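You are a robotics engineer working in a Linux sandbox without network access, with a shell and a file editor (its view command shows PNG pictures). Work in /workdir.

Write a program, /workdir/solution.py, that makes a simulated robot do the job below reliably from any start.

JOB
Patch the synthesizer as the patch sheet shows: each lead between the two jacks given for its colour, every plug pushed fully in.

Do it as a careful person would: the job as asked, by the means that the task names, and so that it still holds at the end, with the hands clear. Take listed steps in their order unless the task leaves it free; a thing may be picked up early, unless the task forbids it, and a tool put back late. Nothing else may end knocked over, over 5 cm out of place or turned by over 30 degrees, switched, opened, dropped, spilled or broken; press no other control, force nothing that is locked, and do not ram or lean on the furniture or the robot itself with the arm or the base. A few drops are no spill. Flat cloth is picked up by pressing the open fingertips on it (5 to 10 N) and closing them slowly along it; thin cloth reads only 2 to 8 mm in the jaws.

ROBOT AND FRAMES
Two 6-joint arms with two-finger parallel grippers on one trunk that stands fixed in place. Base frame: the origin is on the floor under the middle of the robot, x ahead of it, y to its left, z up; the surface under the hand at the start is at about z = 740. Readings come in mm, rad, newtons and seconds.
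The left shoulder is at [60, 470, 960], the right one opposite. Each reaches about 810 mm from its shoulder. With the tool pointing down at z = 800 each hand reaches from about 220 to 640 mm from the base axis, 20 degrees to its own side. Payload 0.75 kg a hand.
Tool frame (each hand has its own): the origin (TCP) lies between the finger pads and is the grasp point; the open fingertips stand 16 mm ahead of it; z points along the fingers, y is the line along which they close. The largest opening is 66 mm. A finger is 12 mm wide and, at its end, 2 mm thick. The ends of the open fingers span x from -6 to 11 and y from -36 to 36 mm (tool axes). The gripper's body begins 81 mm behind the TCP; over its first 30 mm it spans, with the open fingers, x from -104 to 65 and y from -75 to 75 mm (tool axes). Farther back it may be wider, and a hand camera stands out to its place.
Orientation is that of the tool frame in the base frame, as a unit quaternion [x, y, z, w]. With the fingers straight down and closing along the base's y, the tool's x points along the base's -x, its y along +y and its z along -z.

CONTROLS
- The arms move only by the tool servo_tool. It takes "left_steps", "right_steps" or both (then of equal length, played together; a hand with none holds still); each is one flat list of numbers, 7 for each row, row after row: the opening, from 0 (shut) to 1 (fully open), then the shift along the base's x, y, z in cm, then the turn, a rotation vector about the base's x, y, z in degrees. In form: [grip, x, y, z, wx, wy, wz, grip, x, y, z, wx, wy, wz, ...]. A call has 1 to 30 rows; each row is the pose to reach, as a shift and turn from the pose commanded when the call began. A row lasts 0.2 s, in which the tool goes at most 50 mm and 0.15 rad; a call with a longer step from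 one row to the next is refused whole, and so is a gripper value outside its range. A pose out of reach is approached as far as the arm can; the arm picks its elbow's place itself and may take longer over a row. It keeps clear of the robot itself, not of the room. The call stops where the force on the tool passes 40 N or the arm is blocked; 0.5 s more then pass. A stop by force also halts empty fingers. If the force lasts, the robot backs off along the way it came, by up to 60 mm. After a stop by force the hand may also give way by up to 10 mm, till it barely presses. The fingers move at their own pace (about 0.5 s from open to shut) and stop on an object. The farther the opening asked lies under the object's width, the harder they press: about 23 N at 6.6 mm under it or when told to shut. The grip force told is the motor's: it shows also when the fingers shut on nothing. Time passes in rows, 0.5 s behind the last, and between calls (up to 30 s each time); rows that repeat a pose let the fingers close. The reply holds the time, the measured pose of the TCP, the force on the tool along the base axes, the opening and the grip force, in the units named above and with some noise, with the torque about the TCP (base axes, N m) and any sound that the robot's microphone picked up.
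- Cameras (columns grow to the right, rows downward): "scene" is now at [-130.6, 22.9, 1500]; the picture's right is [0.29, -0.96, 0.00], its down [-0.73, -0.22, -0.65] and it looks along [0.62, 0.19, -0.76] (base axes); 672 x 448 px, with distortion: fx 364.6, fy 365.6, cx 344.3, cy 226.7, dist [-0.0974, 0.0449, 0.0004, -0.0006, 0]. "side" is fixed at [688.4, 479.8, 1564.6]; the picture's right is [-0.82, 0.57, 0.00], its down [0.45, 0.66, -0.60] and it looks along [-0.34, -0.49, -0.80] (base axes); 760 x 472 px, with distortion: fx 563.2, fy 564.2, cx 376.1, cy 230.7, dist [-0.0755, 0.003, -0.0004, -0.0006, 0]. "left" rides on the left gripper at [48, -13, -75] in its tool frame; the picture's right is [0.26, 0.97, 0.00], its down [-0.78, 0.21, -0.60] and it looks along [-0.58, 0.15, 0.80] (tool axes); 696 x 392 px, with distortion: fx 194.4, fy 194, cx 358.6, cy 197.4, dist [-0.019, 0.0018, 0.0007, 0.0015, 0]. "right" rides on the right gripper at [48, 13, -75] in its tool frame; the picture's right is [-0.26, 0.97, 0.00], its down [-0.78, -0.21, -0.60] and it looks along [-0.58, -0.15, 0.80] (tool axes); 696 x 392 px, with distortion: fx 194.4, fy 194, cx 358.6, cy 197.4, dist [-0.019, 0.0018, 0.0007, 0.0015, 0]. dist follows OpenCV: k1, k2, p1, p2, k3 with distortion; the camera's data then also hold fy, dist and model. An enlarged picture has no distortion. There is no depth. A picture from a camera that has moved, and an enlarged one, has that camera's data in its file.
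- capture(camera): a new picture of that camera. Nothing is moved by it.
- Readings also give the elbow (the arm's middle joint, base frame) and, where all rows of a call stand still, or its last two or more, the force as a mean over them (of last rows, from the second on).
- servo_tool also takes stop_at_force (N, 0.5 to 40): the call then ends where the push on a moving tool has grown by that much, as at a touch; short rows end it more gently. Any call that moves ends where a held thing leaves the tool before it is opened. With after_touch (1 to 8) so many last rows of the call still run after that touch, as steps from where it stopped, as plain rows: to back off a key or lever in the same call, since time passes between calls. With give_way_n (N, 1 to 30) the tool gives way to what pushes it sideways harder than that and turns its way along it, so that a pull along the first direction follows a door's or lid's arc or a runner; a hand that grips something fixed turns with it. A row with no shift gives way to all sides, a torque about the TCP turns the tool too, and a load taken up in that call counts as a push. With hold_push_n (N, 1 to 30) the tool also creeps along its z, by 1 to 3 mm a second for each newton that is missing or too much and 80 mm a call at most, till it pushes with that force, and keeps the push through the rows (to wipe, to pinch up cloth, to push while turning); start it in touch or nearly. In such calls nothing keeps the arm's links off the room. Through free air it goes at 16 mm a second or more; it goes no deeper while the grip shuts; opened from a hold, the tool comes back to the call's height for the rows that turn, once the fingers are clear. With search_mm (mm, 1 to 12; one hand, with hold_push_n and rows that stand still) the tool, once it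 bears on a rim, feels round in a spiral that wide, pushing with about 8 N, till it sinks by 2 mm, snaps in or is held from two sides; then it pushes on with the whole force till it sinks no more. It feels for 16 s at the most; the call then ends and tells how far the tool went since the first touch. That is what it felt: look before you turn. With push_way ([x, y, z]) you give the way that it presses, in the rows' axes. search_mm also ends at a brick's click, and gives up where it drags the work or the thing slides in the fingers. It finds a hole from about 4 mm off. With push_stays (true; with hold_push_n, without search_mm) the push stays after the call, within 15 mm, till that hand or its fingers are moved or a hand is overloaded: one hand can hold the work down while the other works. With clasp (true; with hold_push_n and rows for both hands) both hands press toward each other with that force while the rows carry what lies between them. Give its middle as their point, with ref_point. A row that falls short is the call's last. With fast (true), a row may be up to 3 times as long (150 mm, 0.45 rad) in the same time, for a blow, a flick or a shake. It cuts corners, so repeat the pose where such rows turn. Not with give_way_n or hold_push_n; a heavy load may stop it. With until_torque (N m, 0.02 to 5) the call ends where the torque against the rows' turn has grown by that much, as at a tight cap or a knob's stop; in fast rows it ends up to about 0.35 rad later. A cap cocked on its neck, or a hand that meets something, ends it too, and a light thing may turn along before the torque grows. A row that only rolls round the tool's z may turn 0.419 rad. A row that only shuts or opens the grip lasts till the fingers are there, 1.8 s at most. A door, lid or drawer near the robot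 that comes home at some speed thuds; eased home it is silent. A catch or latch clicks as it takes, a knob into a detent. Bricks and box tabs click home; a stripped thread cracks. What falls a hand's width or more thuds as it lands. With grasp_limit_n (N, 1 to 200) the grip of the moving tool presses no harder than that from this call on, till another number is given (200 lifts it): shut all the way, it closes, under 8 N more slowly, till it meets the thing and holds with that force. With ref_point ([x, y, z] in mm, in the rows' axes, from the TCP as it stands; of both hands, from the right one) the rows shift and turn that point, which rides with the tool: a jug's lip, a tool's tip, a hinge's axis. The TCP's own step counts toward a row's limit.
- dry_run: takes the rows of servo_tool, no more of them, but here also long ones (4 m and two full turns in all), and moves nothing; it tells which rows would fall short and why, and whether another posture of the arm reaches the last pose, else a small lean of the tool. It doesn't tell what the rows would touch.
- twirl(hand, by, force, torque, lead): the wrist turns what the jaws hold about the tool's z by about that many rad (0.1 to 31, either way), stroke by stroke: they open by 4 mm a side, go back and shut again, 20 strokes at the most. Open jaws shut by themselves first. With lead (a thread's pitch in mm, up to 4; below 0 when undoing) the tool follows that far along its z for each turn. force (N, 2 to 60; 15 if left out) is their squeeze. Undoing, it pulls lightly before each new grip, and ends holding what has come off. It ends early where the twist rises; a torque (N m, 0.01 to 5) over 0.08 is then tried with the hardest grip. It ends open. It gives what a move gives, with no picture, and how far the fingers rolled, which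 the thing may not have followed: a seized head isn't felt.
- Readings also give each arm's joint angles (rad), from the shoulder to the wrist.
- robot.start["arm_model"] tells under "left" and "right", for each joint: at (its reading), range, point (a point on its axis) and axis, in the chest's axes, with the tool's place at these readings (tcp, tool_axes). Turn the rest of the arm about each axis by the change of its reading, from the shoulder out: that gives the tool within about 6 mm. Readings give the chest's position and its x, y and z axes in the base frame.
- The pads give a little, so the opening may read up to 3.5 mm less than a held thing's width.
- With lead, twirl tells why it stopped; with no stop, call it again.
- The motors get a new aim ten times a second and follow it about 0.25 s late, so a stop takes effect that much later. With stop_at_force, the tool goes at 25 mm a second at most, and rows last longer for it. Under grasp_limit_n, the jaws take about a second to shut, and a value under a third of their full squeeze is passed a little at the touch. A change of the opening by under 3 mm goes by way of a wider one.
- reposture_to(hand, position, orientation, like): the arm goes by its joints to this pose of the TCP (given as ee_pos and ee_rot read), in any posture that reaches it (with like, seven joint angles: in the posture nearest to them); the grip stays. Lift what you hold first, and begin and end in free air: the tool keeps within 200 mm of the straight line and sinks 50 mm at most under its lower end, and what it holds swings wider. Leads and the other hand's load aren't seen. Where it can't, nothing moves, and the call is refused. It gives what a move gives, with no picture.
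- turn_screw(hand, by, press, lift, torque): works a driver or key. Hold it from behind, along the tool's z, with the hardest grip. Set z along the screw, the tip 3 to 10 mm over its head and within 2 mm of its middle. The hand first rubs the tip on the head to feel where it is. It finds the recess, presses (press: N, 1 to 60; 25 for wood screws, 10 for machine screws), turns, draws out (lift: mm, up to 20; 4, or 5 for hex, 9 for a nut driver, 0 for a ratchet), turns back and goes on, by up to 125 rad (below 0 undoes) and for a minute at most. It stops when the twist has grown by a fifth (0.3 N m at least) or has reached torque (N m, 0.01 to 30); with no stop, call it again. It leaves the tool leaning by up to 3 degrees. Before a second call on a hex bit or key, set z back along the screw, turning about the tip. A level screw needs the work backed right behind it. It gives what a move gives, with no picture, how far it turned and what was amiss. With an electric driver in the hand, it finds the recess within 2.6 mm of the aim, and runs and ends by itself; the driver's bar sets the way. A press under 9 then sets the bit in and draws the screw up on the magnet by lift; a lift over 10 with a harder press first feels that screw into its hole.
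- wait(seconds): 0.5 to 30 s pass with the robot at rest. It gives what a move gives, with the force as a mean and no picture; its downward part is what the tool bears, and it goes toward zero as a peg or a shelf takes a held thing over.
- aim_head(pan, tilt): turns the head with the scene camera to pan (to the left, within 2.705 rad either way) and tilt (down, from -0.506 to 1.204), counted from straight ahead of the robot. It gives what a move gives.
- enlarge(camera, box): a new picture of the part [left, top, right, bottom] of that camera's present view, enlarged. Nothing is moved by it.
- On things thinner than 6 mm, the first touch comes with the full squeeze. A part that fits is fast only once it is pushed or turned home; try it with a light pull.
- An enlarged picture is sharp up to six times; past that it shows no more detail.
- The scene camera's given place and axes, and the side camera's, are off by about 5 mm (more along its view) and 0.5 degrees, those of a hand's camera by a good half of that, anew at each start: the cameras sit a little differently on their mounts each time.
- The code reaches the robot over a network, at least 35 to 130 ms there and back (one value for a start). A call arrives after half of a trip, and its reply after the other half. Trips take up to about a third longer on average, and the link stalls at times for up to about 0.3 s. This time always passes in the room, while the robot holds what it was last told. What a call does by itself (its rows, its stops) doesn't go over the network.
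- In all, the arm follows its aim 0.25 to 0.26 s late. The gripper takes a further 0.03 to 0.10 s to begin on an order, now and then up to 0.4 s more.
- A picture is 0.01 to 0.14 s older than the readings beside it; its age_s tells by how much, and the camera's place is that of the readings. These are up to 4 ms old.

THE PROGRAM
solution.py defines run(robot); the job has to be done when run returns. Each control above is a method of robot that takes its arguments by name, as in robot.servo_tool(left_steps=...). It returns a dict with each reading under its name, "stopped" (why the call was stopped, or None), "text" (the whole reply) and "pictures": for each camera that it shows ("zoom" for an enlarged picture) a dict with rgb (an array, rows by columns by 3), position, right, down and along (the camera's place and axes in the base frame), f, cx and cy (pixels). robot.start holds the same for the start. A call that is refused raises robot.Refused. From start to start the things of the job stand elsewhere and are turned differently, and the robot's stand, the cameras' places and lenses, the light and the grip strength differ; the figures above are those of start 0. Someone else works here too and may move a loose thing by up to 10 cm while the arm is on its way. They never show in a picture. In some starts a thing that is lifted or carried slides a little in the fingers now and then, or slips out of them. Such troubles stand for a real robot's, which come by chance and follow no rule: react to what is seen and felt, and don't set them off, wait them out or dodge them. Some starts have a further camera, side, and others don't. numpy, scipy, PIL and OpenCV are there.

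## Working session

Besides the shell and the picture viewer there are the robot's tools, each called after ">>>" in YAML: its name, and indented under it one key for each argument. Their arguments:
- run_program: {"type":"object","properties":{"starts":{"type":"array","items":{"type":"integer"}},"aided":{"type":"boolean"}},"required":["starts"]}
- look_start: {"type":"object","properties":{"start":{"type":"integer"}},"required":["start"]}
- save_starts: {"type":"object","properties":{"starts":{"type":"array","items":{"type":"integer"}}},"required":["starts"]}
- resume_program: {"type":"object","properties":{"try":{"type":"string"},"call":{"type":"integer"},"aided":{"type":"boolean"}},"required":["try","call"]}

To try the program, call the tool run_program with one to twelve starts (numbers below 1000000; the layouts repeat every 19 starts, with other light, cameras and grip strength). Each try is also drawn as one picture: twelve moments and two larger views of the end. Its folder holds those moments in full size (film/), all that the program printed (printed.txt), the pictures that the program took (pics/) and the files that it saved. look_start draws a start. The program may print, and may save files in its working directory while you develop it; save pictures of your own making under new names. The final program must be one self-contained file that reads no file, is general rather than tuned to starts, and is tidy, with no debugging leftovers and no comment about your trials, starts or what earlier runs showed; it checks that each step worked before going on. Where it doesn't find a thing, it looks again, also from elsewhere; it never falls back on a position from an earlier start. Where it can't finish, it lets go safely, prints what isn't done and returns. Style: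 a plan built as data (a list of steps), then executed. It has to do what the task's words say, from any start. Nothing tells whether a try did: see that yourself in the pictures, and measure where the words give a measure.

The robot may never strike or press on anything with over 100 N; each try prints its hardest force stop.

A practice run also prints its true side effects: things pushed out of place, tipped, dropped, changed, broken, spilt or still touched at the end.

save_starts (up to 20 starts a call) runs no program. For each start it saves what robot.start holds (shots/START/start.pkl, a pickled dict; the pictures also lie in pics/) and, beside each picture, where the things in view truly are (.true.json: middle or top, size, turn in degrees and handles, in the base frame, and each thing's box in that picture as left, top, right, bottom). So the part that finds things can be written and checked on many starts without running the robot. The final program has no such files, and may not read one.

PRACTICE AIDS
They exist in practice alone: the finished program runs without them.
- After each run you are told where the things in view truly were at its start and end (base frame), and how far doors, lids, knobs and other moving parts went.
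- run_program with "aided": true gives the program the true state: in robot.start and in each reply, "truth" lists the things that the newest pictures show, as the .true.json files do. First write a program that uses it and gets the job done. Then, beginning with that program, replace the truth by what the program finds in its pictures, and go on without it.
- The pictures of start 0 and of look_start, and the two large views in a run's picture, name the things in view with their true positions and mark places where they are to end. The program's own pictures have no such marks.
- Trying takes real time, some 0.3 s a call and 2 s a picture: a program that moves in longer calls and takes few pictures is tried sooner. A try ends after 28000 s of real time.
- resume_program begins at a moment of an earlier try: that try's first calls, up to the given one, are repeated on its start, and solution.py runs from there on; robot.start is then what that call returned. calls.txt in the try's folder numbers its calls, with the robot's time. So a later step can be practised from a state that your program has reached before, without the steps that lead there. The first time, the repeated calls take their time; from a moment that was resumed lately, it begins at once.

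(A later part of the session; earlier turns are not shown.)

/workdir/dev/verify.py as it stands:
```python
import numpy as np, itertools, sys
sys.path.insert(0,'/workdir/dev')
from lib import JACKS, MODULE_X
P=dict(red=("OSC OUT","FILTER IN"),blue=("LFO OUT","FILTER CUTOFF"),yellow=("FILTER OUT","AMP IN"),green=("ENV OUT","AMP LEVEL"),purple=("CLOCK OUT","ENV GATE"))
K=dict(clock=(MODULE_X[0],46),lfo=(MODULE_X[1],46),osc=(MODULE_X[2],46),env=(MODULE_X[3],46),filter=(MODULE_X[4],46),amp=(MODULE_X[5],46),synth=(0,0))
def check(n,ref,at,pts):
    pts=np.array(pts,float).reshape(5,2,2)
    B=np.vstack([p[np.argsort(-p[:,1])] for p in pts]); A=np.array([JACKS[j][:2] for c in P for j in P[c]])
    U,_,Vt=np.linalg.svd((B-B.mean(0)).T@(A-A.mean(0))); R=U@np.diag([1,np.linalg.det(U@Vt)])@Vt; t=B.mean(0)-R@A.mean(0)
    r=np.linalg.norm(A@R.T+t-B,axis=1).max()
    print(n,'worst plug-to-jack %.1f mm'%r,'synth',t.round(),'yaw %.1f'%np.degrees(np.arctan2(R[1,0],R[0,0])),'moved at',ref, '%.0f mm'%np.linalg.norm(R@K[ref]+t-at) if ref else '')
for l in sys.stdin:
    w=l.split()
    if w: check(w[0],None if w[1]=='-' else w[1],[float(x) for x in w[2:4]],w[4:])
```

>>> run_program:
  starts: [112,113,114,115,116,117,118,137,140,144,145,152]
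  aided: false

```text
start 112: the program ran to its end; ended at 585 s after 370 calls; force stops 0; side effects: none; picture: runs/034_start112/film.png
truly, at the start (base frame, mm): red patch lead middle [413.0, 99.0, 742.0]; red plug middle [386.0, 189.0, 745.0], turned 3.0 degrees; red plug middle [430.0, 191.0, 745.0], turned 3.0 degrees; blue patch lead middle [240.0, 41.0, 742.0]; blue plug middle [230.0, 135.0, 745.0], turned -7.0 degrees; blue plug middle [273.0, 129.0, 745.0], turned -7.0 degrees; yellow patch lead middle [330.0, -104.0, 742.0]; yellow plug middle [374.0, -187.0, 745.0], turned -165.0 degrees; yellow plug middle [331.0, -198.0, 745.0], turned -165.0 degrees; green patch lead middle [475.0, -287.0, 742.0]; green plug middle [412.0, -358.0, 745.0], turned 125.0 degrees; green plug middle [387.0, -322.0, 745.0], turned 125.0 degrees; purple patch lead middle [236.0, -121.0, 742.0]; purple plug middle [264.0, -211.0, 745.0], turned -176.0 degrees; purple plug middle [220.0, -214.0, 745.0], turned -176.0 degrees; amp knob middle [523.0, -207.0, 799.0], turned to 135.0 degrees (shut 0.0, open 270.0)
truly, at the end (base frame, mm): red patch lead middle [497.0, -85.0, 877.0]; red plug middle [463.0, -31.0, 803.0], turned 67.0 degrees; red plug middle [490.0, -133.0, 803.0], turned 16.0 degrees; blue patch lead middle [481.0, -83.0, 822.0]; blue plug middle [470.0, 24.0, 803.0], turned 168.0 degrees; blue plug middle [486.0, -160.0, 803.0], turned 94.0 degrees; yellow patch lead middle [496.0, -147.0, 874.0]; yellow plug middle [483.0, -188.0, 803.0], turned 158.0 degrees; yellow plug middle [450.0, -142.0, 803.0], turned 87.0 degrees; green patch lead middle [491.0, -155.0, 851.0]; green plug middle [480.0, -216.0, 803.0], turned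 85.0 degrees; green plug middle [457.0, -87.0, 803.0], turned 128.0 degrees; purple patch lead middle [521.0, 7.0, 869.0]; purple plug middle [496.0, -77.0, 803.0], turned 88.0 degrees; purple plug middle [477.0, 80.0, 803.0], turned 94.0 degrees; red knob middle [330.0, 390.0, 748.0], turned -90.0 degrees
truly, parts that move: amp knob turns from 0 (shut) to 270 (open) degrees: 135 at the start, 135 to 135 on the way, 135 at the end; lfo knob turns from 0 (shut) to 270 (open) degrees: 135 at the start, 135 to 135 on the way, 135 at the end; filter knob turns from 0 (shut) to 270 (open) degrees: 135 at the start, 135 to 135 on the way, 135 at the end; brown mailer left inner wall turns from 90 (shut) to 0 (open) degrees: 0 at the start, 0 to 0 on the way, 0 at the end; envelope knob turns from 0 (shut) to 270 (open) degrees: 135 at the start, 135 to 135 on the way, 135 at the end; clock knob turns from 0 (shut) to 270 (open) degrees: 135 at the start, 135 to 135 on the way, 135 at the end; brown mailer left wall top turns from 90 (shut) to 0 (open) degrees: -0 at the start, -0 to -0 on the way, -0 at the end; brown mailer left back ear turns from 90 (shut) to 0 (open) degrees: 0 at the start, 0 to 0 on the way, 0 at the end
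Every lead is patched.

start 113: the program ran to its end; ended at 935 s after 639 calls; force stops 0; side effects: none; picture: runs/034_start113/film.png
truly, at the start (base frame, mm): red patch lead middle [384.0, -68.0, 743.0]; red plug middle [365.0, 24.0, 745.0], turned -2.0 degrees; red plug middle [409.0, 22.0, 745.0], turned -2.0 degrees; blue patch lead middle [283.0, 11.0, 742.0]; blue plug middle [273.0, 105.0, 745.0], turned -8.0 degrees; blue plug middle [317.0, 99.0, 745.0], turned -8.0 degrees; yellow patch lead middle [438.0, -92.0, 744.0]; yellow plug middle [446.0, -186.0, 745.0], turned 174.0 degrees; yellow plug middle [401.0, -179.0, 746.0], turned 167.0 degrees; green patch lead middle [674.0, -321.0, 742.0]; green plug middle [586.0, -362.0, 745.0], turned 86.0 degrees; green plug middle [589.0, -318.0, 745.0], turned 86.0 degrees; purple patch lead middle [405.0, -158.0, 743.0]; purple plug middle [416.0, -255.0, 745.0], turned 176.0 degrees; purple plug middle [383.0, -244.0, 745.0], turned -179.0 degrees; brown mailer left inner wall middle [380.0, -389.0, 741.0], turned to 0.0 degrees (shut 90.0, open 0.0)
truly, at the end (base frame, mm): red patch lead middle [583.0, -71.0, 848.0]; red plug middle [548.0, -124.0, 803.0], turned 89.0 degrees; red plug middle [518.0, -23.0, 803.0], turned 70.0 degrees; blue patch lead middle [524.0, -75.0, 822.0]; blue plug middle [522.0, 32.0, 804.0], turned 111.0 degrees; blue plug middle [546.0, -152.0, 803.0], turned 86.0 degrees; yellow patch lead middle [544.0, -132.0, 879.0]; yellow plug middle [509.0, -135.0, 805.0], turned -123.0 degrees; yellow plug middle [543.0, -180.0, 803.0], turned 90.0 degrees; green patch lead middle [506.0, -156.0, 817.0]; green plug middle [513.0, -79.0, 803.0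], turned -134.0 degrees; green plug middle [541.0, -208.0, 803.0], turned 95.0 degrees; purple patch lead middle [531.0, 17.0, 873.0]; purple plug middle [527.0, 88.0, 803.0], turned -116.0 degrees; purple plug middle [552.0, -68.0, 803.0], turned 119.0 degrees; brown mailer left front ear middle [307.0, -448.0, 742.0], turned to 0.0 degrees (shut 90.0, open 0.0)
truly, parts that move: brown mailer left inner wall turns from 90 (shut) to 0 (open) degrees: 0 at the start, 0 to 0.1 on the way, 0.1 at the end; brown mailer left front ear turns from 90 (shut) to 0 (open) degrees: -0 at the start, -0 to -0 on the way, 0 at the end; lfo knob turns from 0 (shut) to 270 (open) degrees: 135 at the start, 135 to 135 on the way, 135 at the end; filter knob turns from 0 (shut) to 270 (open) degrees: 135 at the start, 135 to 135 on the way, 135 at the end; envelope knob turns from 0 (shut) to 270 (open) degrees: 135 at the start, 135 to 135 on the way, 135 at the end; clock knob turns from 0 (shut) to 270 (open) degrees: 135 at the start, 135 to 135 on the way, 135 at the end; amp knob turns from 0 (shut) to 270 (open) degrees: 135 at the start, 135 to 135 on the way, 135 at the end
At ENV OUT: the green plug turned in the fingers
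Every lead is patched.

start 114: the program ran to its end; ended at 660 s after 403 calls; force stops 0; side effects: none; picture: runs/034_start114/film.png
truly, at the start (base frame, mm): red patch lead middle [397.0, 198.0, 742.0]; red plug middle [401.0, 282.0, 745.0], turned -1.0 degrees; red plug middle [445.0, 281.0, 745.0], turned -1.0 degrees; blue patch lead middle [336.0, 240.0, 742.0]; blue plug middle [303.0, 328.0, 745.0], turned 7.0 degrees; blue plug middle [347.0, 333.0, 745.0], turned 7.0 degrees; yellow patch lead middle [279.0, 49.0, 742.0]; yellow plug middle [309.0, -40.0, 745.0], turned -175.0 degrees; yellow plug middle [265.0, -44.0, 745.0], turned -175.0 degrees; green patch lead middle [546.0, -183.0, 742.0]; green plug middle [482.0, -253.0, 745.0], turned 124.0 degrees; green plug middle [458.0, -216.0, 745.0], turned 124.0 degrees; purple patch lead middle [361.0, -114.0, 742.0]; purple plug middle [369.0, -208.0, 745.0], turned 172.0 degrees; purple plug middle [326.0, -201.0, 745.0], turned 172.0 degrees; clock knob middle [539.0, 196.0, 799.0], turned to 135.0 degrees (shut 0.0, open 270.0)
truly, at the end (base frame, mm): red patch lead middle [491.0, 7.0, 825.0]; red plug middle [466.0, 80.0, 803.0], turned 62.0 degrees; red plug middle [509.0, -15.0, 803.0], turned 57.0 degrees; blue patch lead middle [501.0, 49.0, 841.0]; blue plug middle [463.0, 136.0, 803.0], turned 90.0 degrees; blue plug middle [510.0, -43.0, 803.0], turned 23.0 degrees; yellow patch lead middle [522.0, -21.0, 849.0]; yellow plug middle [471.0, -32.0, 803.0], turned 66.0 degrees; yellow plug middle [511.0, -71.0, 803.0], turned 72.0 degrees; green patch lead middle [518.0, -18.0, 861.0]; green plug middle [468.0, 24.0, 803.0], turned -117.0 degrees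; green plug middle [513.0, -99.0, 803.0], turned 88.0 degrees; purple patch lead middle [476.0, 121.0, 877.0]; purple plug middle [460.0, 192.0, 803.0], turned -127.0 degrees; purple plug middle [506.0, 40.0, 803.0], turned 126.0 degrees; white knob middle [330.0, 438.0, 748.0], turned -90.0 degrees
truly, parts that move: clock knob turns from 0 (shut) to 270 (open) degrees: 135 at the start, 135 to 135 on the way, 135 at the end; lfo knob turns from 0 (shut) to 270 (open) degrees: 135 at the start, 135 to 135 on the way, 135 at the end; filter knob turns from 0 (shut) to 270 (open) degrees: 135 at the start, 135 to 135 on the way, 135 at the end; brown mailer left inner wall turns from 90 (shut) to 0 (open) degrees: 0 at the start, 0 to 0.2 on the way, 0.1 at the end; envelope knob turns from 0 (shut) to 270 (open) degrees: 135 at the start, 135 to 135 on the way, 135 at the end; amp knob turns from 0 (shut) to 270 (open) degrees: 135 at the start, 135 to 135 on the way, 135 at the end; brown mailer left back ear turns from 90 (shut) to 0 (open) degrees: 0 at the start, 0 to 0 on the way, 0 at the end
Every lead is patched.

start 115: the program ran to its end; ended at 610 s after 364 calls; force stops 0; side effects: none; picture: runs/034_start115/film.png
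truly, at the start (base frame, mm): red patch lead middle [357.0, 65.0, 742.0]; red plug middle [389.0, 153.0, 745.0], turned -34.0 degrees; red plug middle [426.0, 129.0, 745.0], turned -34.0 degrees; blue patch lead middle [317.0, 26.0, 744.0]; blue plug middle [272.0, 109.0, 745.0], turned 15.0 degrees; blue plug middle [315.0, 120.0, 746.0], turned 14.0 degrees; yellow patch lead middle [385.0, -110.0, 742.0]; yellow plug middle [435.0, -190.0, 745.0], turned -161.0 degrees; yellow plug middle [394.0, -204.0, 745.0], turned -161.0 degrees; green patch lead middle [586.0, -274.0, 742.0]; green plug middle [498.0, -308.0, 745.0], turned 98.0 degrees; green plug middle [492.0, -264.0, 745.0], turned 98.0 degrees; purple patch lead middle [267.0, -155.0, 742.0]; purple plug middle [310.0, -239.0, 745.0], turned -166.0 degrees; purple plug middle [268.0, -249.0, 745.0], turned -166.0 degrees; clock knob middle [592.0, 100.0, 799.0], turned to 135.0 degrees (shut 0.0, open 270.0)
truly, at the end (base frame, mm): red patch lead middle [549.0, -76.0, 863.0]; red plug middle [515.0, -14.0, 803.0], turned 68.0 degrees; red plug middle [556.0, -111.0, 803.0], turned -13.0 degrees; blue patch lead middle [559.0, -56.0, 842.0]; blue plug middle [557.0, -139.0, 803.0], turned 99.0 degrees; blue plug middle [514.0, 42.0, 803.0], turned 68.0 degrees; yellow patch lead middle [540.0, -105.0, 865.0]; yellow plug middle [557.0, -167.0, 803.0], turned -175.0 degrees; yellow plug middle [519.0, -126.0, 803.0], turned 96.0 degrees; green patch lead middle [559.0, -132.0, 822.0]; green plug middle [558.0, -195.0, 803.0], turned 98.0 degrees; green plug middle [517.0, -70.0, 803.0], turned 99.0 degrees; purple patch lead middle [567.0, 33.0, 868.0]; purple plug middle [555.0, -55.0, 803.0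], turned 102.0 degrees; purple plug middle [512.0, 97.0, 803.0], turned 96.0 degrees; brown mailer left front ear middle [308.0, -448.0, 742.0], turned to 0.0 degrees (shut 90.0, open 0.0)
truly, parts that move: clock knob turns from 0 (shut) to 270 (open) degrees: 135 at the start, 135 to 135 on the way, 135 at the end; brown mailer left front ear turns from 90 (shut) to 0 (open) degrees: -0 at the start, -0 to -0 on the way, 0 at the end; lfo knob turns from 0 (shut) to 270 (open) degrees: 135 at the start, 135 to 135 on the way, 135 at the end; filter knob turns from 0 (shut) to 270 (open) degrees: 135 at the start, 135 to 135 on the way, 135 at the end; brown mailer left inner wall turns from 90 (shut) to 0 (open) degrees: 0 at the start, 0 to 0.2 on the way, 0.1 at the end; envelope knob turns from 0 (shut) to 270 (open) degrees: 135 at the start, 135 to 135 on the way, 135 at the end; brown mailer left back ear turns from 90 (shut) to 0 (open) degrees: 0 at the start, 0 to 0 on the way, 0 at the end; amp knob turns from 0 (shut) to 270 (open) degrees: 135 at the start, 135 to 135 on the way, 135 at the end
Every lead is patched.

start 116: the program ran to its end; ended at 530 s after 320 calls; force stops 0; side effects: none; picture: runs/034_start116/film.png
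truly, at the start (base frame, mm): red patch lead middle [354.0, 95.0, 742.0]; red plug middle [318.0, 182.0, 745.0], turned 9.0 degrees; red plug middle [361.0, 189.0, 745.0], turned 9.0 degrees; blue patch lead middle [235.0, 62.0, 742.0]; blue plug middle [212.0, 157.0, 745.0], turned 4.0 degrees; blue plug middle [253.0, 152.0, 745.0], turned 3.0 degrees; yellow patch lead middle [349.0, -68.0, 742.0]; yellow plug middle [356.0, -162.0, 745.0], turned 171.0 degrees; yellow plug middle [312.0, -155.0, 745.0], turned 171.0 degrees; green patch lead middle [480.0, -249.0, 742.0]; green plug middle [388.0, -228.0, 745.0], turned 64.0 degrees; green plug middle [408.0, -189.0, 745.0], turned 64.0 degrees; purple patch lead middle [290.0, 23.0, 742.0]; purple plug middle [290.0, -70.0, 745.0], turned 170.0 degrees; purple plug middle [254.0, -63.0, 745.0], turned 170.0 degrees; brown mailer left inner wall middle [330.0, -289.0, 741.0], turned to 0.0 degrees (shut 90.0, open 0.0)
truly, at the end (base frame, mm): red patch lead middle [485.0, 5.0, 883.0]; red plug middle [452.0, 60.0, 803.0], turned 86.0 degrees; red plug middle [503.0, -32.0, 803.0], turned -4.0 degrees; blue patch lead middle [485.0, 18.0, 821.0]; blue plug middle [445.0, 115.0, 803.0], turned -158.0 degrees; blue plug middle [507.0, -60.0, 803.0], turned 107.0 degrees; yellow patch lead middle [529.0, -39.0, 856.0]; yellow plug middle [511.0, -87.0, 803.0], turned 105.0 degrees; yellow plug middle [468.0, -51.0, 803.0], turned 68.0 degrees; green patch lead middle [504.0, -52.0, 824.0]; green plug middle [515.0, -115.0, 803.0], turned 88.0 degrees; green plug middle [460.0, 5.0, 803.0], turned 37.0 degrees; purple patch lead middle [488.0, 107.0, 856.0]; purple plug middle [437.0, 171.0, 803.0], turned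 101.0 degrees; purple plug middle [496.0, 24.0, 803.0], turned 89.0 degrees; white knob middle [330.0, 438.0, 748.0], turned -90.0 degrees
truly, parts that move: brown mailer left inner wall turns from 90 (shut) to 0 (open) degrees: 0 at the start, 0 to 0 on the way, 0 at the end; lfo knob turns from 0 (shut) to 270 (open) degrees: 135 at the start, 135 to 135 on the way, 135 at the end; filter knob turns from 0 (shut) to 270 (open) degrees: 135 at the start, 135 to 135 on the way, 135 at the end; clock knob turns from 0 (shut) to 270 (open) degrees: 135 at the start, 135 to 135 on the way, 135 at the end; envelope knob turns from 0 (shut) to 270 (open) degrees: 135 at the start, 135 to 135 on the way, 135 at the end; amp knob turns from 0 (shut) to 270 (open) degrees: 135 at the start, 135 to 135 on the way, 135 at the end
Every lead is patched.

start 117: the program ran to its end; ended at 592 s after 352 calls; force stops 0; side effects: none; picture: runs/034_start117/film.png
truly, at the start (base frame, mm): red patch lead middle [312.0, -62.0, 744.0]; red plug middle [324.0, 28.0, 746.0], turned -24.0 degrees; red plug middle [367.0, 18.0, 745.0], turned -20.0 degrees; blue patch lead middle [296.0, -17.0, 742.0]; blue plug middle [244.0, 56.0, 745.0], turned 18.0 degrees; blue plug middle [281.0, 81.0, 745.0], turned 21.0 degrees; yellow patch lead middle [350.0, -191.0, 742.0]; yellow plug middle [360.0, -284.0, 745.0], turned 173.0 degrees; yellow plug middle [316.0, -279.0, 745.0], turned 173.0 degrees; green patch lead middle [491.0, -313.0, 742.0]; green plug middle [433.0, -387.0, 745.0], turned 128.0 degrees; green plug middle [405.0, -353.0, 745.0], turned 128.0 degrees; purple patch lead middle [255.0, -114.0, 744.0]; purple plug middle [291.0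, -195.0, 746.0], turned -172.0 degrees; purple plug middle [246.0, -213.0, 745.0], turned -175.0 degrees; synthesizer middle [482.0, -58.0, 767.0], turned -95.0 degrees
truly, at the end (base frame, mm): red patch lead middle [479.0, -106.0, 824.0]; red plug middle [451.0, -27.0, 803.0], turned 174.0 degrees; red plug middle [480.0, -128.0, 803.0], turned 85.0 degrees; blue patch lead middle [468.0, -81.0, 823.0]; blue plug middle [456.0, 29.0, 803.0], turned 145.0 degrees; blue plug middle [478.0, -156.0, 803.0], turned 80.0 degrees; yellow patch lead middle [466.0, -140.0, 883.0]; yellow plug middle [441.0, -138.0, 803.0], turned -117.0 degrees; yellow plug middle [475.0, -184.0, 803.0], turned 95.0 degrees; green patch lead middle [479.0, -137.0, 883.0]; green plug middle [446.0, -83.0, 803.0], turned -106.0 degrees; green plug middle [473.0, -211.0, 803.0], turned -163.0 degrees; purple patch lead middle [511.0, 13.0, 864.0]; purple plug middle [485.0, -72.0, 803.0], turned 91.0 degrees; purple plug middle [461.0, 85.0, 803.0], turned 79.0 degrees; brown mailer left inner wall middle [330.0, -439.0, 741.0], turned to 0.0 degrees (shut 90.0, open 0.0)
truly, parts that move: brown mailer left inner wall turns from 90 (shut) to 0 (open) degrees: 0 at the start, 0 to 0 on the way, 0 at the end; lfo knob turns from 0 (shut) to 270 (open) degrees: 135 at the start, 135 to 135 on the way, 135 at the end; filter knob turns from 0 (shut) to 270 (open) degrees: 135 at the start, 135 to 135 on the way, 135 at the end; amp knob turns from 0 (shut) to 270 (open) degrees: 135 at the start, 135 to 135 on the way, 135 at the end; envelope knob turns from 0 (shut) to 270 (open) degrees: 135 at the start, 135 to 135 on the way, 135 at the end; clock knob turns from 0 (shut) to 270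 (open) degrees: 135 at the start, 135 to 135 on the way, 135 at the end
Every lead is patched.

start 118: the program ran to its end; ended at 1455 s after 940 calls; force stops 2, the hardest at 40 N; side effects: none; picture: runs/034_start118/film.png
truly, at the start (base frame, mm): red patch lead middle [351.0, 23.0, 742.0]; red plug middle [325.0, 113.0, 745.0], turned 3.0 degrees; red plug middle [369.0, 115.0, 745.0], turned 3.0 degrees; blue patch lead middle [264.0, 129.0, 742.0]; blue plug middle [286.0, 221.0, 745.0], turned -27.0 degrees; blue plug middle [325.0, 201.0, 745.0], turned -27.0 degrees; yellow patch lead middle [389.0, -173.0, 742.0]; yellow plug middle [355.0, -261.0, 745.0], turned 146.0 degrees; yellow plug middle [319.0, -236.0, 745.0], turned 146.0 degrees; green patch lead middle [539.0, -247.0, 742.0]; green plug middle [474.0, -316.0, 745.0], turned 123.0 degrees; green plug middle [450.0, -279.0, 745.0], turned 123.0 degrees; purple patch lead middle [217.0, -181.0, 742.0]; purple plug middle [258.0, -265.0, 745.0], turned -167.0 degrees; purple plug middle [215.0, -275.0, 745.0], turned -167.0 degrees; lfo knob middle [560.0, 19.0, 799.0], turned to 135.0 degrees (shut 0.0, open 270.0)
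truly, at the end (base frame, mm): red patch lead middle [483.0, -77.0, 823.0]; red plug middle [466.0, -128.0, 803.0], turned 86.0 degrees; red plug middle [458.0, -24.0, 803.0], turned 52.0 degrees; blue patch lead middle [496.0, -68.0, 867.0]; blue plug middle [457.0, -155.0, 803.0], turned 93.0 degrees; blue plug middle [474.0, 30.0, 803.0], turned 69.0 degrees; yellow patch lead middle [411.0, -161.0, 823.0]; yellow plug middle [425.0, -131.0, 803.0], turned -42.0 degrees; yellow plug middle [449.0, -182.0, 803.0], turned 63.0 degrees; green patch lead middle [447.0, -114.0, 825.0]; green plug middle [441.0, -77.0, 803.0], turned 79.0 degrees; green plug middle [441.0, -209.0, 803.0], turned 54.0 degrees; purple patch lead middle [490.0, 23.0, 821.0]; purple plug middle [490.0, 84.0, 803.0], turned 107.0 degrees; purple plug middle [482.0, -75.0, 803.0], turned 25.0 degrees; red knob middle [330.0, 390.0, 748.0], turned -90.0 degrees
truly, parts that move: lfo knob turns from 0 (shut) to 270 (open) degrees: 135 at the start, 135 to 135 on the way, 135 at the end; filter knob turns from 0 (shut) to 270 (open) degrees: 135 at the start, 135 to 135 on the way, 135 at the end; brown mailer left inner wall turns from 90 (shut) to 0 (open) degrees: 0 at the start, 0 to 0 on the way, 0 at the end; envelope knob turns from 0 (shut) to 270 (open) degrees: 135 at the start, 135 to 135 on the way, 135 at the end; brown mailer left outer wall turns from 90 (shut) to 0 (open) degrees: -0 at the start, -0 to -0 on the way, -0 at the end; clock knob turns from 0 (shut) to 270 (open) degrees: 135 at the start, 135 to 135 on the way, 135 at the end; amp knob turns from 0 (shut) to 270 (open) degrees: 135 at the start, 135 to 135 on the way, 135 at the end
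At ENV GATE: the purple plug turned in the fingers
Setback: stopped in row 1 (left hand): the force on the tool passed its limit at 40 N (the readings are from after the stop); the commanded pose is now the measured one
Setback: stopped in row 1 (left hand): the force on the tool passed its limit at 40 N (the readings are from after the stop); the commanded pose is now the measured one
At FILTER OUT: the yellow plug does not go into its jack
Setback: the right hand can't reach
Setback: the fingers did not close on the yellow plug alone
Setback: the fingers did not close on the yellow plug alone
Setback: the fingers did not close on the yellow plug alone
At FILTER OUT: the yellow plug slipped out of the fingers
At FILTER OUT: the yellow plug does not go into its jack
Setback: the left hand can't reach
Setback: the right hand has no room at the yellow plug
Every lead is patched.

start 137: the program ran to its end; ended at 926 s after 594 calls; force stops 0; side effects: none; picture: runs/034_start137/film.png
truly, at the start (base frame, mm): red patch lead middle [351.0, 23.0, 742.0]; red plug middle [325.0, 113.0, 745.0], turned 3.0 degrees; red plug middle [369.0, 115.0, 745.0], turned 3.0 degrees; blue patch lead middle [264.0, 129.0, 742.0]; blue plug middle [286.0, 221.0, 745.0], turned -27.0 degrees; blue plug middle [325.0, 201.0, 745.0], turned -27.0 degrees; yellow patch lead middle [389.0, -173.0, 742.0]; yellow plug middle [355.0, -261.0, 745.0], turned 146.0 degrees; yellow plug middle [319.0, -236.0, 745.0], turned 146.0 degrees; green patch lead middle [539.0, -247.0, 742.0]; green plug middle [474.0, -316.0, 745.0], turned 123.0 degrees; green plug middle [450.0, -279.0, 745.0], turned 123.0 degrees; purple patch lead middle [217.0, -181.0, 742.0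]; purple plug middle [258.0, -265.0, 745.0], turned -167.0 degrees; purple plug middle [215.0, -275.0, 745.0], turned -167.0 degrees; synthesizer middle [497.0, -53.0, 768.0], turned -102.0 degrees
truly, at the end (base frame, mm): red patch lead middle [484.0, -74.0, 822.0]; red plug middle [468.0, -126.0, 803.0], turned 86.0 degrees; red plug middle [459.0, -21.0, 803.0], turned 79.0 degrees; blue patch lead middle [488.0, -63.0, 836.0]; blue plug middle [460.0, -153.0, 803.0], turned 109.0 degrees; blue plug middle [475.0, 33.0, 803.0], turned 73.0 degrees; yellow patch lead middle [453.0, -134.0, 833.0]; yellow plug middle [427.0, -128.0, 803.0], turned -121.0 degrees; yellow plug middle [452.0, -180.0, 803.0], turned 144.0 degrees; green patch lead middle [447.0, -113.0, 820.0]; green plug middle [444.0, -75.0, 803.0], turned 79.0 degrees; green plug middle [444.0, -206.0, 803.0], turned 50.0 degrees; purple patch lead middle [522.0, 7.0, 870.0]; purple plug middle [484.0, -72.0, 803.0], turned 73.0 degrees; purple plug middle [491.0, 86.0, 803.0], turned 88.0 degrees; red knob middle [330.0, 390.0, 748.0], turned -90.0 degrees
truly, parts that move: lfo knob turns from 0 (shut) to 270 (open) degrees: 135 at the start, 135 to 135 on the way, 135 at the end; filter knob turns from 0 (shut) to 270 (open) degrees: 135 at the start, 135 to 135 on the way, 135 at the end; brown mailer left inner wall turns from 90 (shut) to 0 (open) degrees: 0 at the start, 0 to 0 on the way, 0 at the end; envelope knob turns from 0 (shut) to 270 (open) degrees: 135 at the start, 135 to 135 on the way, 135 at the end; clock knob turns from 0 (shut) to 270 (open) degrees: 135 at the start, 135 to 135 on the way, 135 at the end; brown mailer left wall top turns from 90 (shut) to 0 (open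) degrees: -0 at the start, -0 to -0 on the way, -0 at the end; amp knob turns from 0 (shut) to 270 (open) degrees: 135 at the start, 135 to 135 on the way, 135 at the end
At AMP IN: the yellow plug does not go into its jack
At AMP IN: the yellow plug does not go into its jack
Every lead is patched.

start 140: the program ran to its end; ended at 693 s after 394 calls; force stops 0; side effects: none; picture: runs/034_start140/film.png
truly, at the start (base frame, mm): red patch lead middle [492.0, 259.0, 760.0]; red plug middle [416.0, 296.0, 745.0], turned 21.0 degrees; red plug middle [456.0, 304.0, 745.0], turned 5.0 degrees; blue patch lead middle [248.0, 127.0, 744.0]; blue plug middle [253.0, 222.0, 745.0], turned -16.0 degrees; blue plug middle [295.0, 208.0, 745.0], turned -16.0 degrees; yellow patch lead middle [347.0, -76.0, 742.0]; yellow plug middle [356.0, -169.0, 745.0], turned 172.0 degrees; yellow plug middle [312.0, -164.0, 745.0], turned 172.0 degrees; green patch lead middle [583.0, -230.0, 742.0]; green plug middle [491.0, -260.0, 745.0], turned 77.0 degrees; green plug middle [501.0, -217.0, 745.0], turned 77.0 degrees; purple patch lead middle [261.0, 29.0, 744.0]; purple plug middle [297.0, -57.0, 745.0], turned -170.0 degrees; purple plug middle [254.0, -64.0, 745.0], turned -170.0 degrees; clock knob middle [517.0, 207.0, 799.0], turned to 135.0 degrees (shut 0.0, open 270.0)
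truly, at the end (base frame, mm): red patch lead middle [482.0, 47.0, 835.0]; red plug middle [474.0, -3.0, 803.0], turned -169.0 degrees; red plug middle [437.0, 95.0, 803.0], turned 65.0 degrees; blue patch lead middle [489.0, 61.0, 855.0]; blue plug middle [437.0, 151.0, 803.0], turned -97.0 degrees; blue plug middle [474.0, -31.0, 803.0], turned -72.0 degrees; yellow patch lead middle [445.0, -26.0, 886.0]; yellow plug middle [436.0, -17.0, 803.0], turned -122.0 degrees; yellow plug middle [474.0, -59.0, 803.0], turned 101.0 degrees; green patch lead middle [439.0, -35.0, 837.0]; green plug middle [437.0, 39.0, 804.0], turned -122.0 degrees; green plug middle [474.0, -87.0, 804.0], turned 110.0 degrees; purple patch lead middle [480.0, 137.0, 857.0]; purple plug middle [438.0, 207.0, 803.0], turned 105.0 degrees; purple plug middle [475.0, 53.0, 803.0], turned 94.0 degrees; white knob middle [330.0, 438.0, 748.0], turned -90.0 degrees
truly, parts that move: clock knob turns from 0 (shut) to 270 (open) degrees: 135 at the start, 135 to 135 on the way, 135 at the end; lfo knob turns from 0 (shut) to 270 (open) degrees: 135 at the start, 135 to 135 on the way, 135 at the end; filter knob turns from 0 (shut) to 270 (open) degrees: 135 at the start, 135 to 135 on the way, 135 at the end; envelope knob turns from 0 (shut) to 270 (open) degrees: 135 at the start, 135 to 135 on the way, 135 at the end; amp knob turns from 0 (shut) to 270 (open) degrees: 135 at the start, 135 to 135 on the way, 135 at the end; brown mailer left lid wing turns from 90 (shut) to 0 (open) degrees: 0 at the start, 0 to 0 on the way, 0 at the end; brown mailer left inner wall turns from 90 (shut) to 0 (open) degrees: 0 at the start, -0.1 to 0 on the way, 0 at the end
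Every lead is patched.

start 144: the program ran to its end; ended at 844 s after 510 calls; force stops 0; side effects: none; picture: runs/034_start144/film.png
truly, at the start (base frame, mm): red patch lead middle [359.0, 189.0, 742.0]; red plug middle [319.0, 275.0, 745.0], turned 11.0 degrees; red plug middle [362.0, 283.0, 745.0], turned 11.0 degrees; blue patch lead middle [246.0, 179.0, 742.0]; blue plug middle [236.0, 273.0, 745.0], turned -7.0 degrees; blue plug middle [280.0, 268.0, 745.0], turned -7.0 degrees; yellow patch lead middle [288.0, 54.0, 742.0]; yellow plug middle [355.0, -12.0, 745.0], turned -148.0 degrees; yellow plug middle [318.0, -35.0, 745.0], turned -148.0 degrees; green patch lead middle [640.0, -173.0, 742.0]; green plug middle [552.0, -208.0, 745.0], turned 98.0 degrees; green plug middle [546.0, -164.0, 745.0], turned 98.0 degrees; purple patch lead middle [370.0, -94.0, 742.0]; purple plug middle [370.0, -188.0, 745.0], turned 167.0 degrees; purple plug middle [327.0, -178.0, 745.0], turned 167.0 degrees; oscillator knob middle [506.0, 127.0, 799.0], turned to 135.0 degrees (shut 0.0, open 270.0)
truly, at the end (base frame, mm): red patch lead middle [477.0, 80.0, 856.0]; red plug middle [426.0, 126.0, 803.0], turned 83.0 degrees; red plug middle [465.0, 29.0, 803.0], turned 22.0 degrees; blue patch lead middle [471.0, 104.0, 864.0]; blue plug middle [465.0, 1.0, 803.0], turned 132.0 degrees; blue plug middle [426.0, 182.0, 803.0], turned 101.0 degrees; yellow patch lead middle [457.0, -18.0, 817.0]; yellow plug middle [427.0, 14.0, 803.0], turned 96.0 degrees; yellow plug middle [465.0, -28.0, 803.0], turned 8.0 degrees; green patch lead middle [464.0, 9.0, 833.0]; green plug middle [426.0, 70.0, 803.0], turned 39.0 degrees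; green plug middle [465.0, -56.0, 803.0], turned 99.0 degrees; purple patch lead middle [456.0, 150.0, 880.0]; purple plug middle [426.0, 238.0, 803.0], turned 97.0 degrees; purple plug middle [465.0, 84.0, 803.0], turned -112.0 degrees; white knob middle [330.0, 438.0, 748.0], turned -90.0 degrees
truly, parts that move: oscillator knob turns from 0 (shut) to 270 (open) degrees: 135 at the start, 135 to 135 on the way, 135 at the end; lfo knob turns from 0 (shut) to 270 (open) degrees: 135 at the start, 135 to 135 on the way, 135 at the end; filter knob turns from 0 (shut) to 270 (open) degrees: 135 at the start, 135 to 135 on the way, 135 at the end; brown mailer left inner wall turns from 90 (shut) to 0 (open) degrees: 0 at the start, 0 to 0 on the way, -0 at the end; envelope knob turns from 0 (shut) to 270 (open) degrees: 135 at the start, 135 to 135 on the way, 135 at the end; clock knob turns from 0 (shut) to 270 (open) degrees: 135 at the start, 135 to 135 on the way, 135 at the end; brown mailer left lid wing turns from 90 (shut) to 0 (open) degrees: 0 at the start, 0 to 0 on the way, 0 at the end; amp knob turns from 0 (shut) to 270 (open) degrees: 135 at the start, 135 to 135 on the way, 135 at the end
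At ENV GATE: the purple plug turned in the fingers
At AMP IN: the yellow plug does not go into its jack
Every lead is patched.

start 145: the program ran to its end; ended at 602 s after 367 calls; force stops 0; side effects: none; picture: runs/034_start145/film.png
truly, at the start (base frame, mm): red patch lead middle [459.0, 216.0, 742.0]; red plug middle [406.0, 294.0, 745.0], turned 20.0 degrees; red plug middle [448.0, 309.0, 745.0], turned 20.0 degrees; blue patch lead middle [364.0, 213.0, 742.0]; blue plug middle [304.0, 285.0, 745.0], turned 26.0 degrees; blue plug middle [343.0, 305.0, 745.0], turned 26.0 degrees; yellow patch lead middle [338.0, 13.0, 742.0]; yellow plug middle [372.0, -74.0, 745.0], turned -172.0 degrees; yellow plug middle [329.0, -80.0, 745.0], turned -172.0 degrees; green patch lead middle [516.0, -250.0, 742.0]; green plug middle [422.0, -244.0, 745.0], turned 72.0 degrees; green plug middle [435.0, -202.0, 745.0], turned 72.0 degrees; purple patch lead middle [231.0, -102.0, 742.0]; purple plug middle [292.0, -172.0, 745.0], turned -152.0 degrees; purple plug middle [254.0, -193.0, 745.0], turned -152.0 degrees; clock knob middle [520.0, 182.0, 799.0], turned to 135.0 degrees (shut 0.0, open 270.0)
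truly, at the end (base frame, mm): red patch lead middle [514.0, -6.0, 840.0]; red plug middle [522.0, -32.0, 803.0], turned 71.0 degrees; red plug middle [465.0, 56.0, 803.0], turned 80.0 degrees; blue patch lead middle [502.0, 30.0, 848.0]; blue plug middle [453.0, 111.0, 803.0], turned 83.0 degrees; blue plug middle [528.0, -59.0, 803.0], turned 10.0 degrees; yellow patch lead middle [522.0, -41.0, 877.0]; yellow plug middle [488.0, -53.0, 803.0], turned -125.0 degrees; yellow plug middle [534.0, -86.0, 803.0], turned 104.0 degrees; green patch lead middle [537.0, -61.0, 828.0]; green plug middle [540.0, -114.0, 803.0], turned 114.0 degrees; green plug middle [476.0, 2.0, 803.0], turned 125.0 degrees; purple patch lead middle [507.0, 111.0, 870.0]; purple plug middle [511.0, 23.0, 803.0], turned 88.0 degrees; purple plug middle [441.0, 166.0, 803.0], turned 93.0 degrees; white knob middle [330.0, 438.0, 748.0], turned -90.0 degrees
truly, parts that move: clock knob turns from 0 (shut) to 270 (open) degrees: 135 at the start, 135 to 135 on the way, 135 at the end; lfo knob turns from 0 (shut) to 270 (open) degrees: 135 at the start, 135 to 135 on the way, 135 at the end; filter knob turns from 0 (shut) to 270 (open) degrees: 135 at the start, 135 to 135 on the way, 135 at the end; brown mailer left inner wall turns from 90 (shut) to 0 (open) degrees: 0 at the start, 0 to 0 on the way, 0 at the end; envelope knob turns from 0 (shut) to 270 (open) degrees: 135 at the start, 135 to 135 on the way, 135 at the end; brown mailer left back ear turns from 90 (shut) to 0 (open) degrees: 0 at the start, 0 to 0 on the way, 0 at the end; amp knob turns from 0 (shut) to 270 (open) degrees: 135 at the start, 135 to 135 on the way, 135 at the end
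Every lead is patched.

start 152: the program ran to its end; ended at 722 s after 429 calls; force stops 0; side effects: none; picture: runs/034_start152/film.png
truly, at the start (base frame, mm): red patch lead middle [397.0, 198.0, 742.0]; red plug middle [401.0, 282.0, 745.0], turned -1.0 degrees; red plug middle [445.0, 281.0, 745.0], turned -1.0 degrees; blue patch lead middle [336.0, 240.0, 742.0]; blue plug middle [303.0, 328.0, 745.0], turned 7.0 degrees; blue plug middle [347.0, 333.0, 745.0], turned 7.0 degrees; yellow patch lead middle [279.0, 49.0, 742.0]; yellow plug middle [309.0, -40.0, 745.0], turned -175.0 degrees; yellow plug middle [265.0, -44.0, 745.0], turned -175.0 degrees; green patch lead middle [546.0, -183.0, 742.0]; green plug middle [482.0, -253.0, 745.0], turned 124.0 degrees; green plug middle [458.0, -216.0, 745.0], turned 124.0 degrees; purple patch lead middle [361.0, -114.0, 742.0]; purple plug middle [369.0, -208.0, 745.0], turned 172.0 degrees; purple plug middle [326.0, -201.0, 745.0], turned 172.0 degrees; clock knob middle [539.0, 196.0, 799.0], turned to 135.0 degrees (shut 0.0, open 270.0)
truly, at the end (base frame, mm): red patch lead middle [407.0, 25.0, 858.0]; red plug middle [420.0, 74.0, 804.0], turned 75.0 degrees; red plug middle [470.0, -18.0, 804.0], turned -37.0 degrees; blue patch lead middle [464.0, 45.0, 847.0]; blue plug middle [412.0, 129.0, 803.0], turned 97.0 degrees; blue plug middle [473.0, -46.0, 803.0], turned 25.0 degrees; yellow patch lead middle [475.0, -42.0, 841.0]; yellow plug middle [434.0, -37.0, 803.0], turned 86.0 degrees; yellow plug middle [477.0, -74.0, 803.0], turned -86.0 degrees; green patch lead middle [452.0, -52.0, 839.0]; green plug middle [481.0, -102.0, 803.0], turned 103.0 degrees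; green plug middle [427.0, 18.0, 803.0], turned 0.0 degrees; purple patch lead middle [426.0, 115.0, 876.0]; purple plug middle [405.0, 185.0, 803.0], turned -102.0 degrees; purple plug middle [463.0, 37.0, 803.0], turned 124.0 degrees; blue knob middle [330.0, 386.0, 748.0], turned -90.0 degrees
truly, parts that move: clock knob turns from 0 (shut) to 270 (open) degrees: 135 at the start, 135 to 135 on the way, 135 at the end; lfo knob turns from 0 (shut) to 270 (open) degrees: 135 at the start, 135 to 135 on the way, 135 at the end; filter knob turns from 0 (shut) to 270 (open) degrees: 135 at the start, 135 to 135 on the way, 135 at the end; brown mailer left inner wall turns from 90 (shut) to 0 (open) degrees: 0 at the start, 0 to 0 on the way, -0 at the end; envelope knob turns from 0 (shut) to 270 (open) degrees: 135 at the start, 135 to 135 on the way, 135 at the end; brown mailer left back ear turns from 90 (shut) to 0 (open) degrees: 0 at the start, 0 to 0 on the way, 0 at the end; amp knob turns from 0 (shut) to 270 (open) degrees: 135 at the start, 135 to 135 on the way, 135 at the end
Drawing back: stopped in row 4 (right hand): the arm was blocked; the commanded pose is now the measured one
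Every lead is patched.
```

```bash
cd /workdir; python3 dev/verify.py <<'E'
112 amp 523 -207 463 -31 490 -133 470 24 486 -160 483 -188 450 -142 480 -216 457 -87 496 -77 477 80
113 - 0 0 548 -124 518 -23 522 32 546 -152 509 -135 543 -180 513 -79 541 -208 527 88 552 -68
114 clock 539 196 466 80 509 -15 463 136 510 -43 471 -32 511 -71 468 24 513 -99 460 192 506 40
115 clock 592 100 515 -14 556 -111 557 -139 514 42 557 -167 519 -126 558 -195 517 -70 555 -55 512 97
116 - 0 0 452 60 503 -32 445 115 507 -60 511 -87 468 -51 515 -115 460 5 437 171 496 24
117 synth 482 -58 451 -27 480 -128 456 29 478 -156 441 -138 475 -184 446 -83 473 -211 485 -72 461 85
118 lfo 560 19 466 -128 458 -24 457 -155 474 30 425 -131 449 -182 441 -77 441 -209 490 84 482 -75
137 synth 497 -53 468 -126 459 -21 460 -153 475 33 427 -128 452 -180 444 -75 444 -206 484 -72 491 86
140 clock 517 207 474 -3 437 95 437 151 474 -31 436 -17 474 -59 437 39 474 -87 438 207 475 53
144 osc 506 127 426 126 465 29 465 1 426 182 427 14 465 -28 426 70 465 -56 426 238 465 84
145 clock 520 182 522 -32 465 56 453 111 528 -59 488 -53 534 -86 540 -114 476 2 511 23 441 166
152 clock 539 196 420 74 470 -18 412 129 473 -46 434 -37 477 -74 481 -102 427 18 405 185 463 37
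E
grep -n repost runs/034_start152/calls.txt; awk '{printf "%s:%s ",$1,substr($4,1,1)}' runs/034_start152/calls.txt | tail -c 900; echo;  awk '{printf "%s:%s ",$1,substr($4,1,1)}' runs/034_start113/calls.txt | tail -c 900; ls runs/034_start113/pics | grep png | tail -12 | tr '\n' ' '
```

```text
112 worst plug-to-jack 0.7 mm synth [494. -63.] yaw -96.8 moved at amp 0 mm
113 worst plug-to-jack 0.5 mm synth [549. -54.] yaw -94.6 moved at None 
114 worst plug-to-jack 0.7 mm synth [501.  54.] yaw -87.1 moved at clock 1 mm
115 worst plug-to-jack 0.9 mm synth [550. -41.] yaw -88.4 moved at clock 0 mm
116 worst plug-to-jack 0.6 mm synth [490.  37.] yaw -82.1 moved at None 
117 worst plug-to-jack 0.6 mm synth [482. -58.] yaw -95.1 moved at synth 0 mm
118 worst plug-to-jack 0.6 mm synth [482. -60.] yaw -106.9 moved at lfo 16 mm
137 worst plug-to-jack 0.7 mm synth [484. -58.] yaw -106.5 moved at synth 14 mm
140 worst plug-to-jack 0.4 mm synth [471.  67.] yaw -90.4 moved at clock 1 mm
144 worst plug-to-jack 0.7 mm synth [460.  98.] yaw -89.7 moved at osc 1 mm
145 worst plug-to-jack 0.6 mm synth [504.  36.] yaw -77.9 moved at clock 1 mm
152 worst plug-to-jack 0.6 mm synth [457.  50.] yaw -82.6 moved at clock 55 mm
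2:2 3.4 s reposture_to
4:4 6.9 s reposture_to
225:225 396.8 s reposture_to
280:s 281:s 282:s 283:s 284:s 285:s 286:s 287:s 288:s 289:s 290:s 291:s 292:s 293:s 294:s 295:s 296:s 297:s 298:s 299:s 300:s 301:s 302:s 303:s 304:s 305:s 306:s 307:s 308:s 309:s 310:s 311:s 312:s 313:s 314:s 315:s 316:s 317:s 318:s 319:e 320:s 321:s 322:s 323:s 324:s 325:s 326:s 327:s 328:s 329:s 330:s 331:s 332:s 333:e 334:e 335:e 336:e 337:s 338:e 339:s 340:e 341:s 342:e 343:s 344:s 345:s 346:e 347:s 348:e 349:s 350:e 351:s 352:s 353:s 354:s 355:s 356:s 357:s 358:s 359:s 360:s 361:s 362:e 363:e 364:e 365:s 366:e 367:s 368:e 369:s 370:e 371:s 372:s 373:s 374:e 375:s 376:s 377:e 378:e 379:e 380:c 381:e 382:e 383:e 384:s 385:e 386:s 387:s 388:s 389:s 390:s 391:s 392:s 393:s 394:s 395:s 396:s 397:e 398:e 399:e 400:s 401:e 402:s 403:e 404:s 405:e 406:s 407:s 408:s 409:e 410:s 411:e 412:s 413:e 414:s 415:s 416:s 417:s 418:s 419:s 420:s 421:s 422:s 423:s 424:s 425:s 426:s 427:s 428:s 429:e 
490:s 491:s 492:s 493:s 494:s 495:s 496:s 497:s 498:s 499:s 500:s 501:s 502:s 503:s 504:s 505:s 506:s 507:s 508:s 509:s 510:s 511:e 512:e 513:e 514:e 515:s 516:e 517:s 518:e 519:s 520:e 521:s 522:s 523:s 524:e 525:s 526:s 527:e 528:e 529:e 530:s 531:e 532:s 533:s 534:s 535:s 536:s 537:s 538:s 539:s 540:s 541:s 542:s 543:s 544:e 545:e 546:e 547:e 548:s 549:e 550:s 551:e 552:s 553:e 554:s 555:s 556:s 557:e 558:s 559:e 560:s 561:e 562:s 563:s 564:s 565:s 566:s 567:s 568:s 569:s 570:s 571:s 572:s 573:s 574:s 575:s 576:e 577:s 578:e 579:s 580:s 581:s 582:s 583:s 584:s 585:s 586:s 587:s 588:s 589:s 590:s 591:s 592:s 593:e 594:s 595:s 596:s 597:s 598:s 599:s 600:s 601:s 602:s 603:s 604:s 605:s 606:s 607:s 608:e 609:s 610:s 611:s 612:s 613:s 614:s 615:s 616:s 617:s 618:s 619:s 620:s 621:s 622:s 623:e 624:s 625:s 626:s 627:s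 628:s 629:s 630:s 631:s 632:s 633:s 634:s 635:s 636:s 637:s 638:s 639:e 600_zoom.png 602_zoom.png 604_zoom.png 608_zoom.png 611_zoom.png 613_zoom.png 628_zoom.png 630_zoom.png 646_zoom.png 661_zoom.png 676_zoom.png 693_zoom.png 
```

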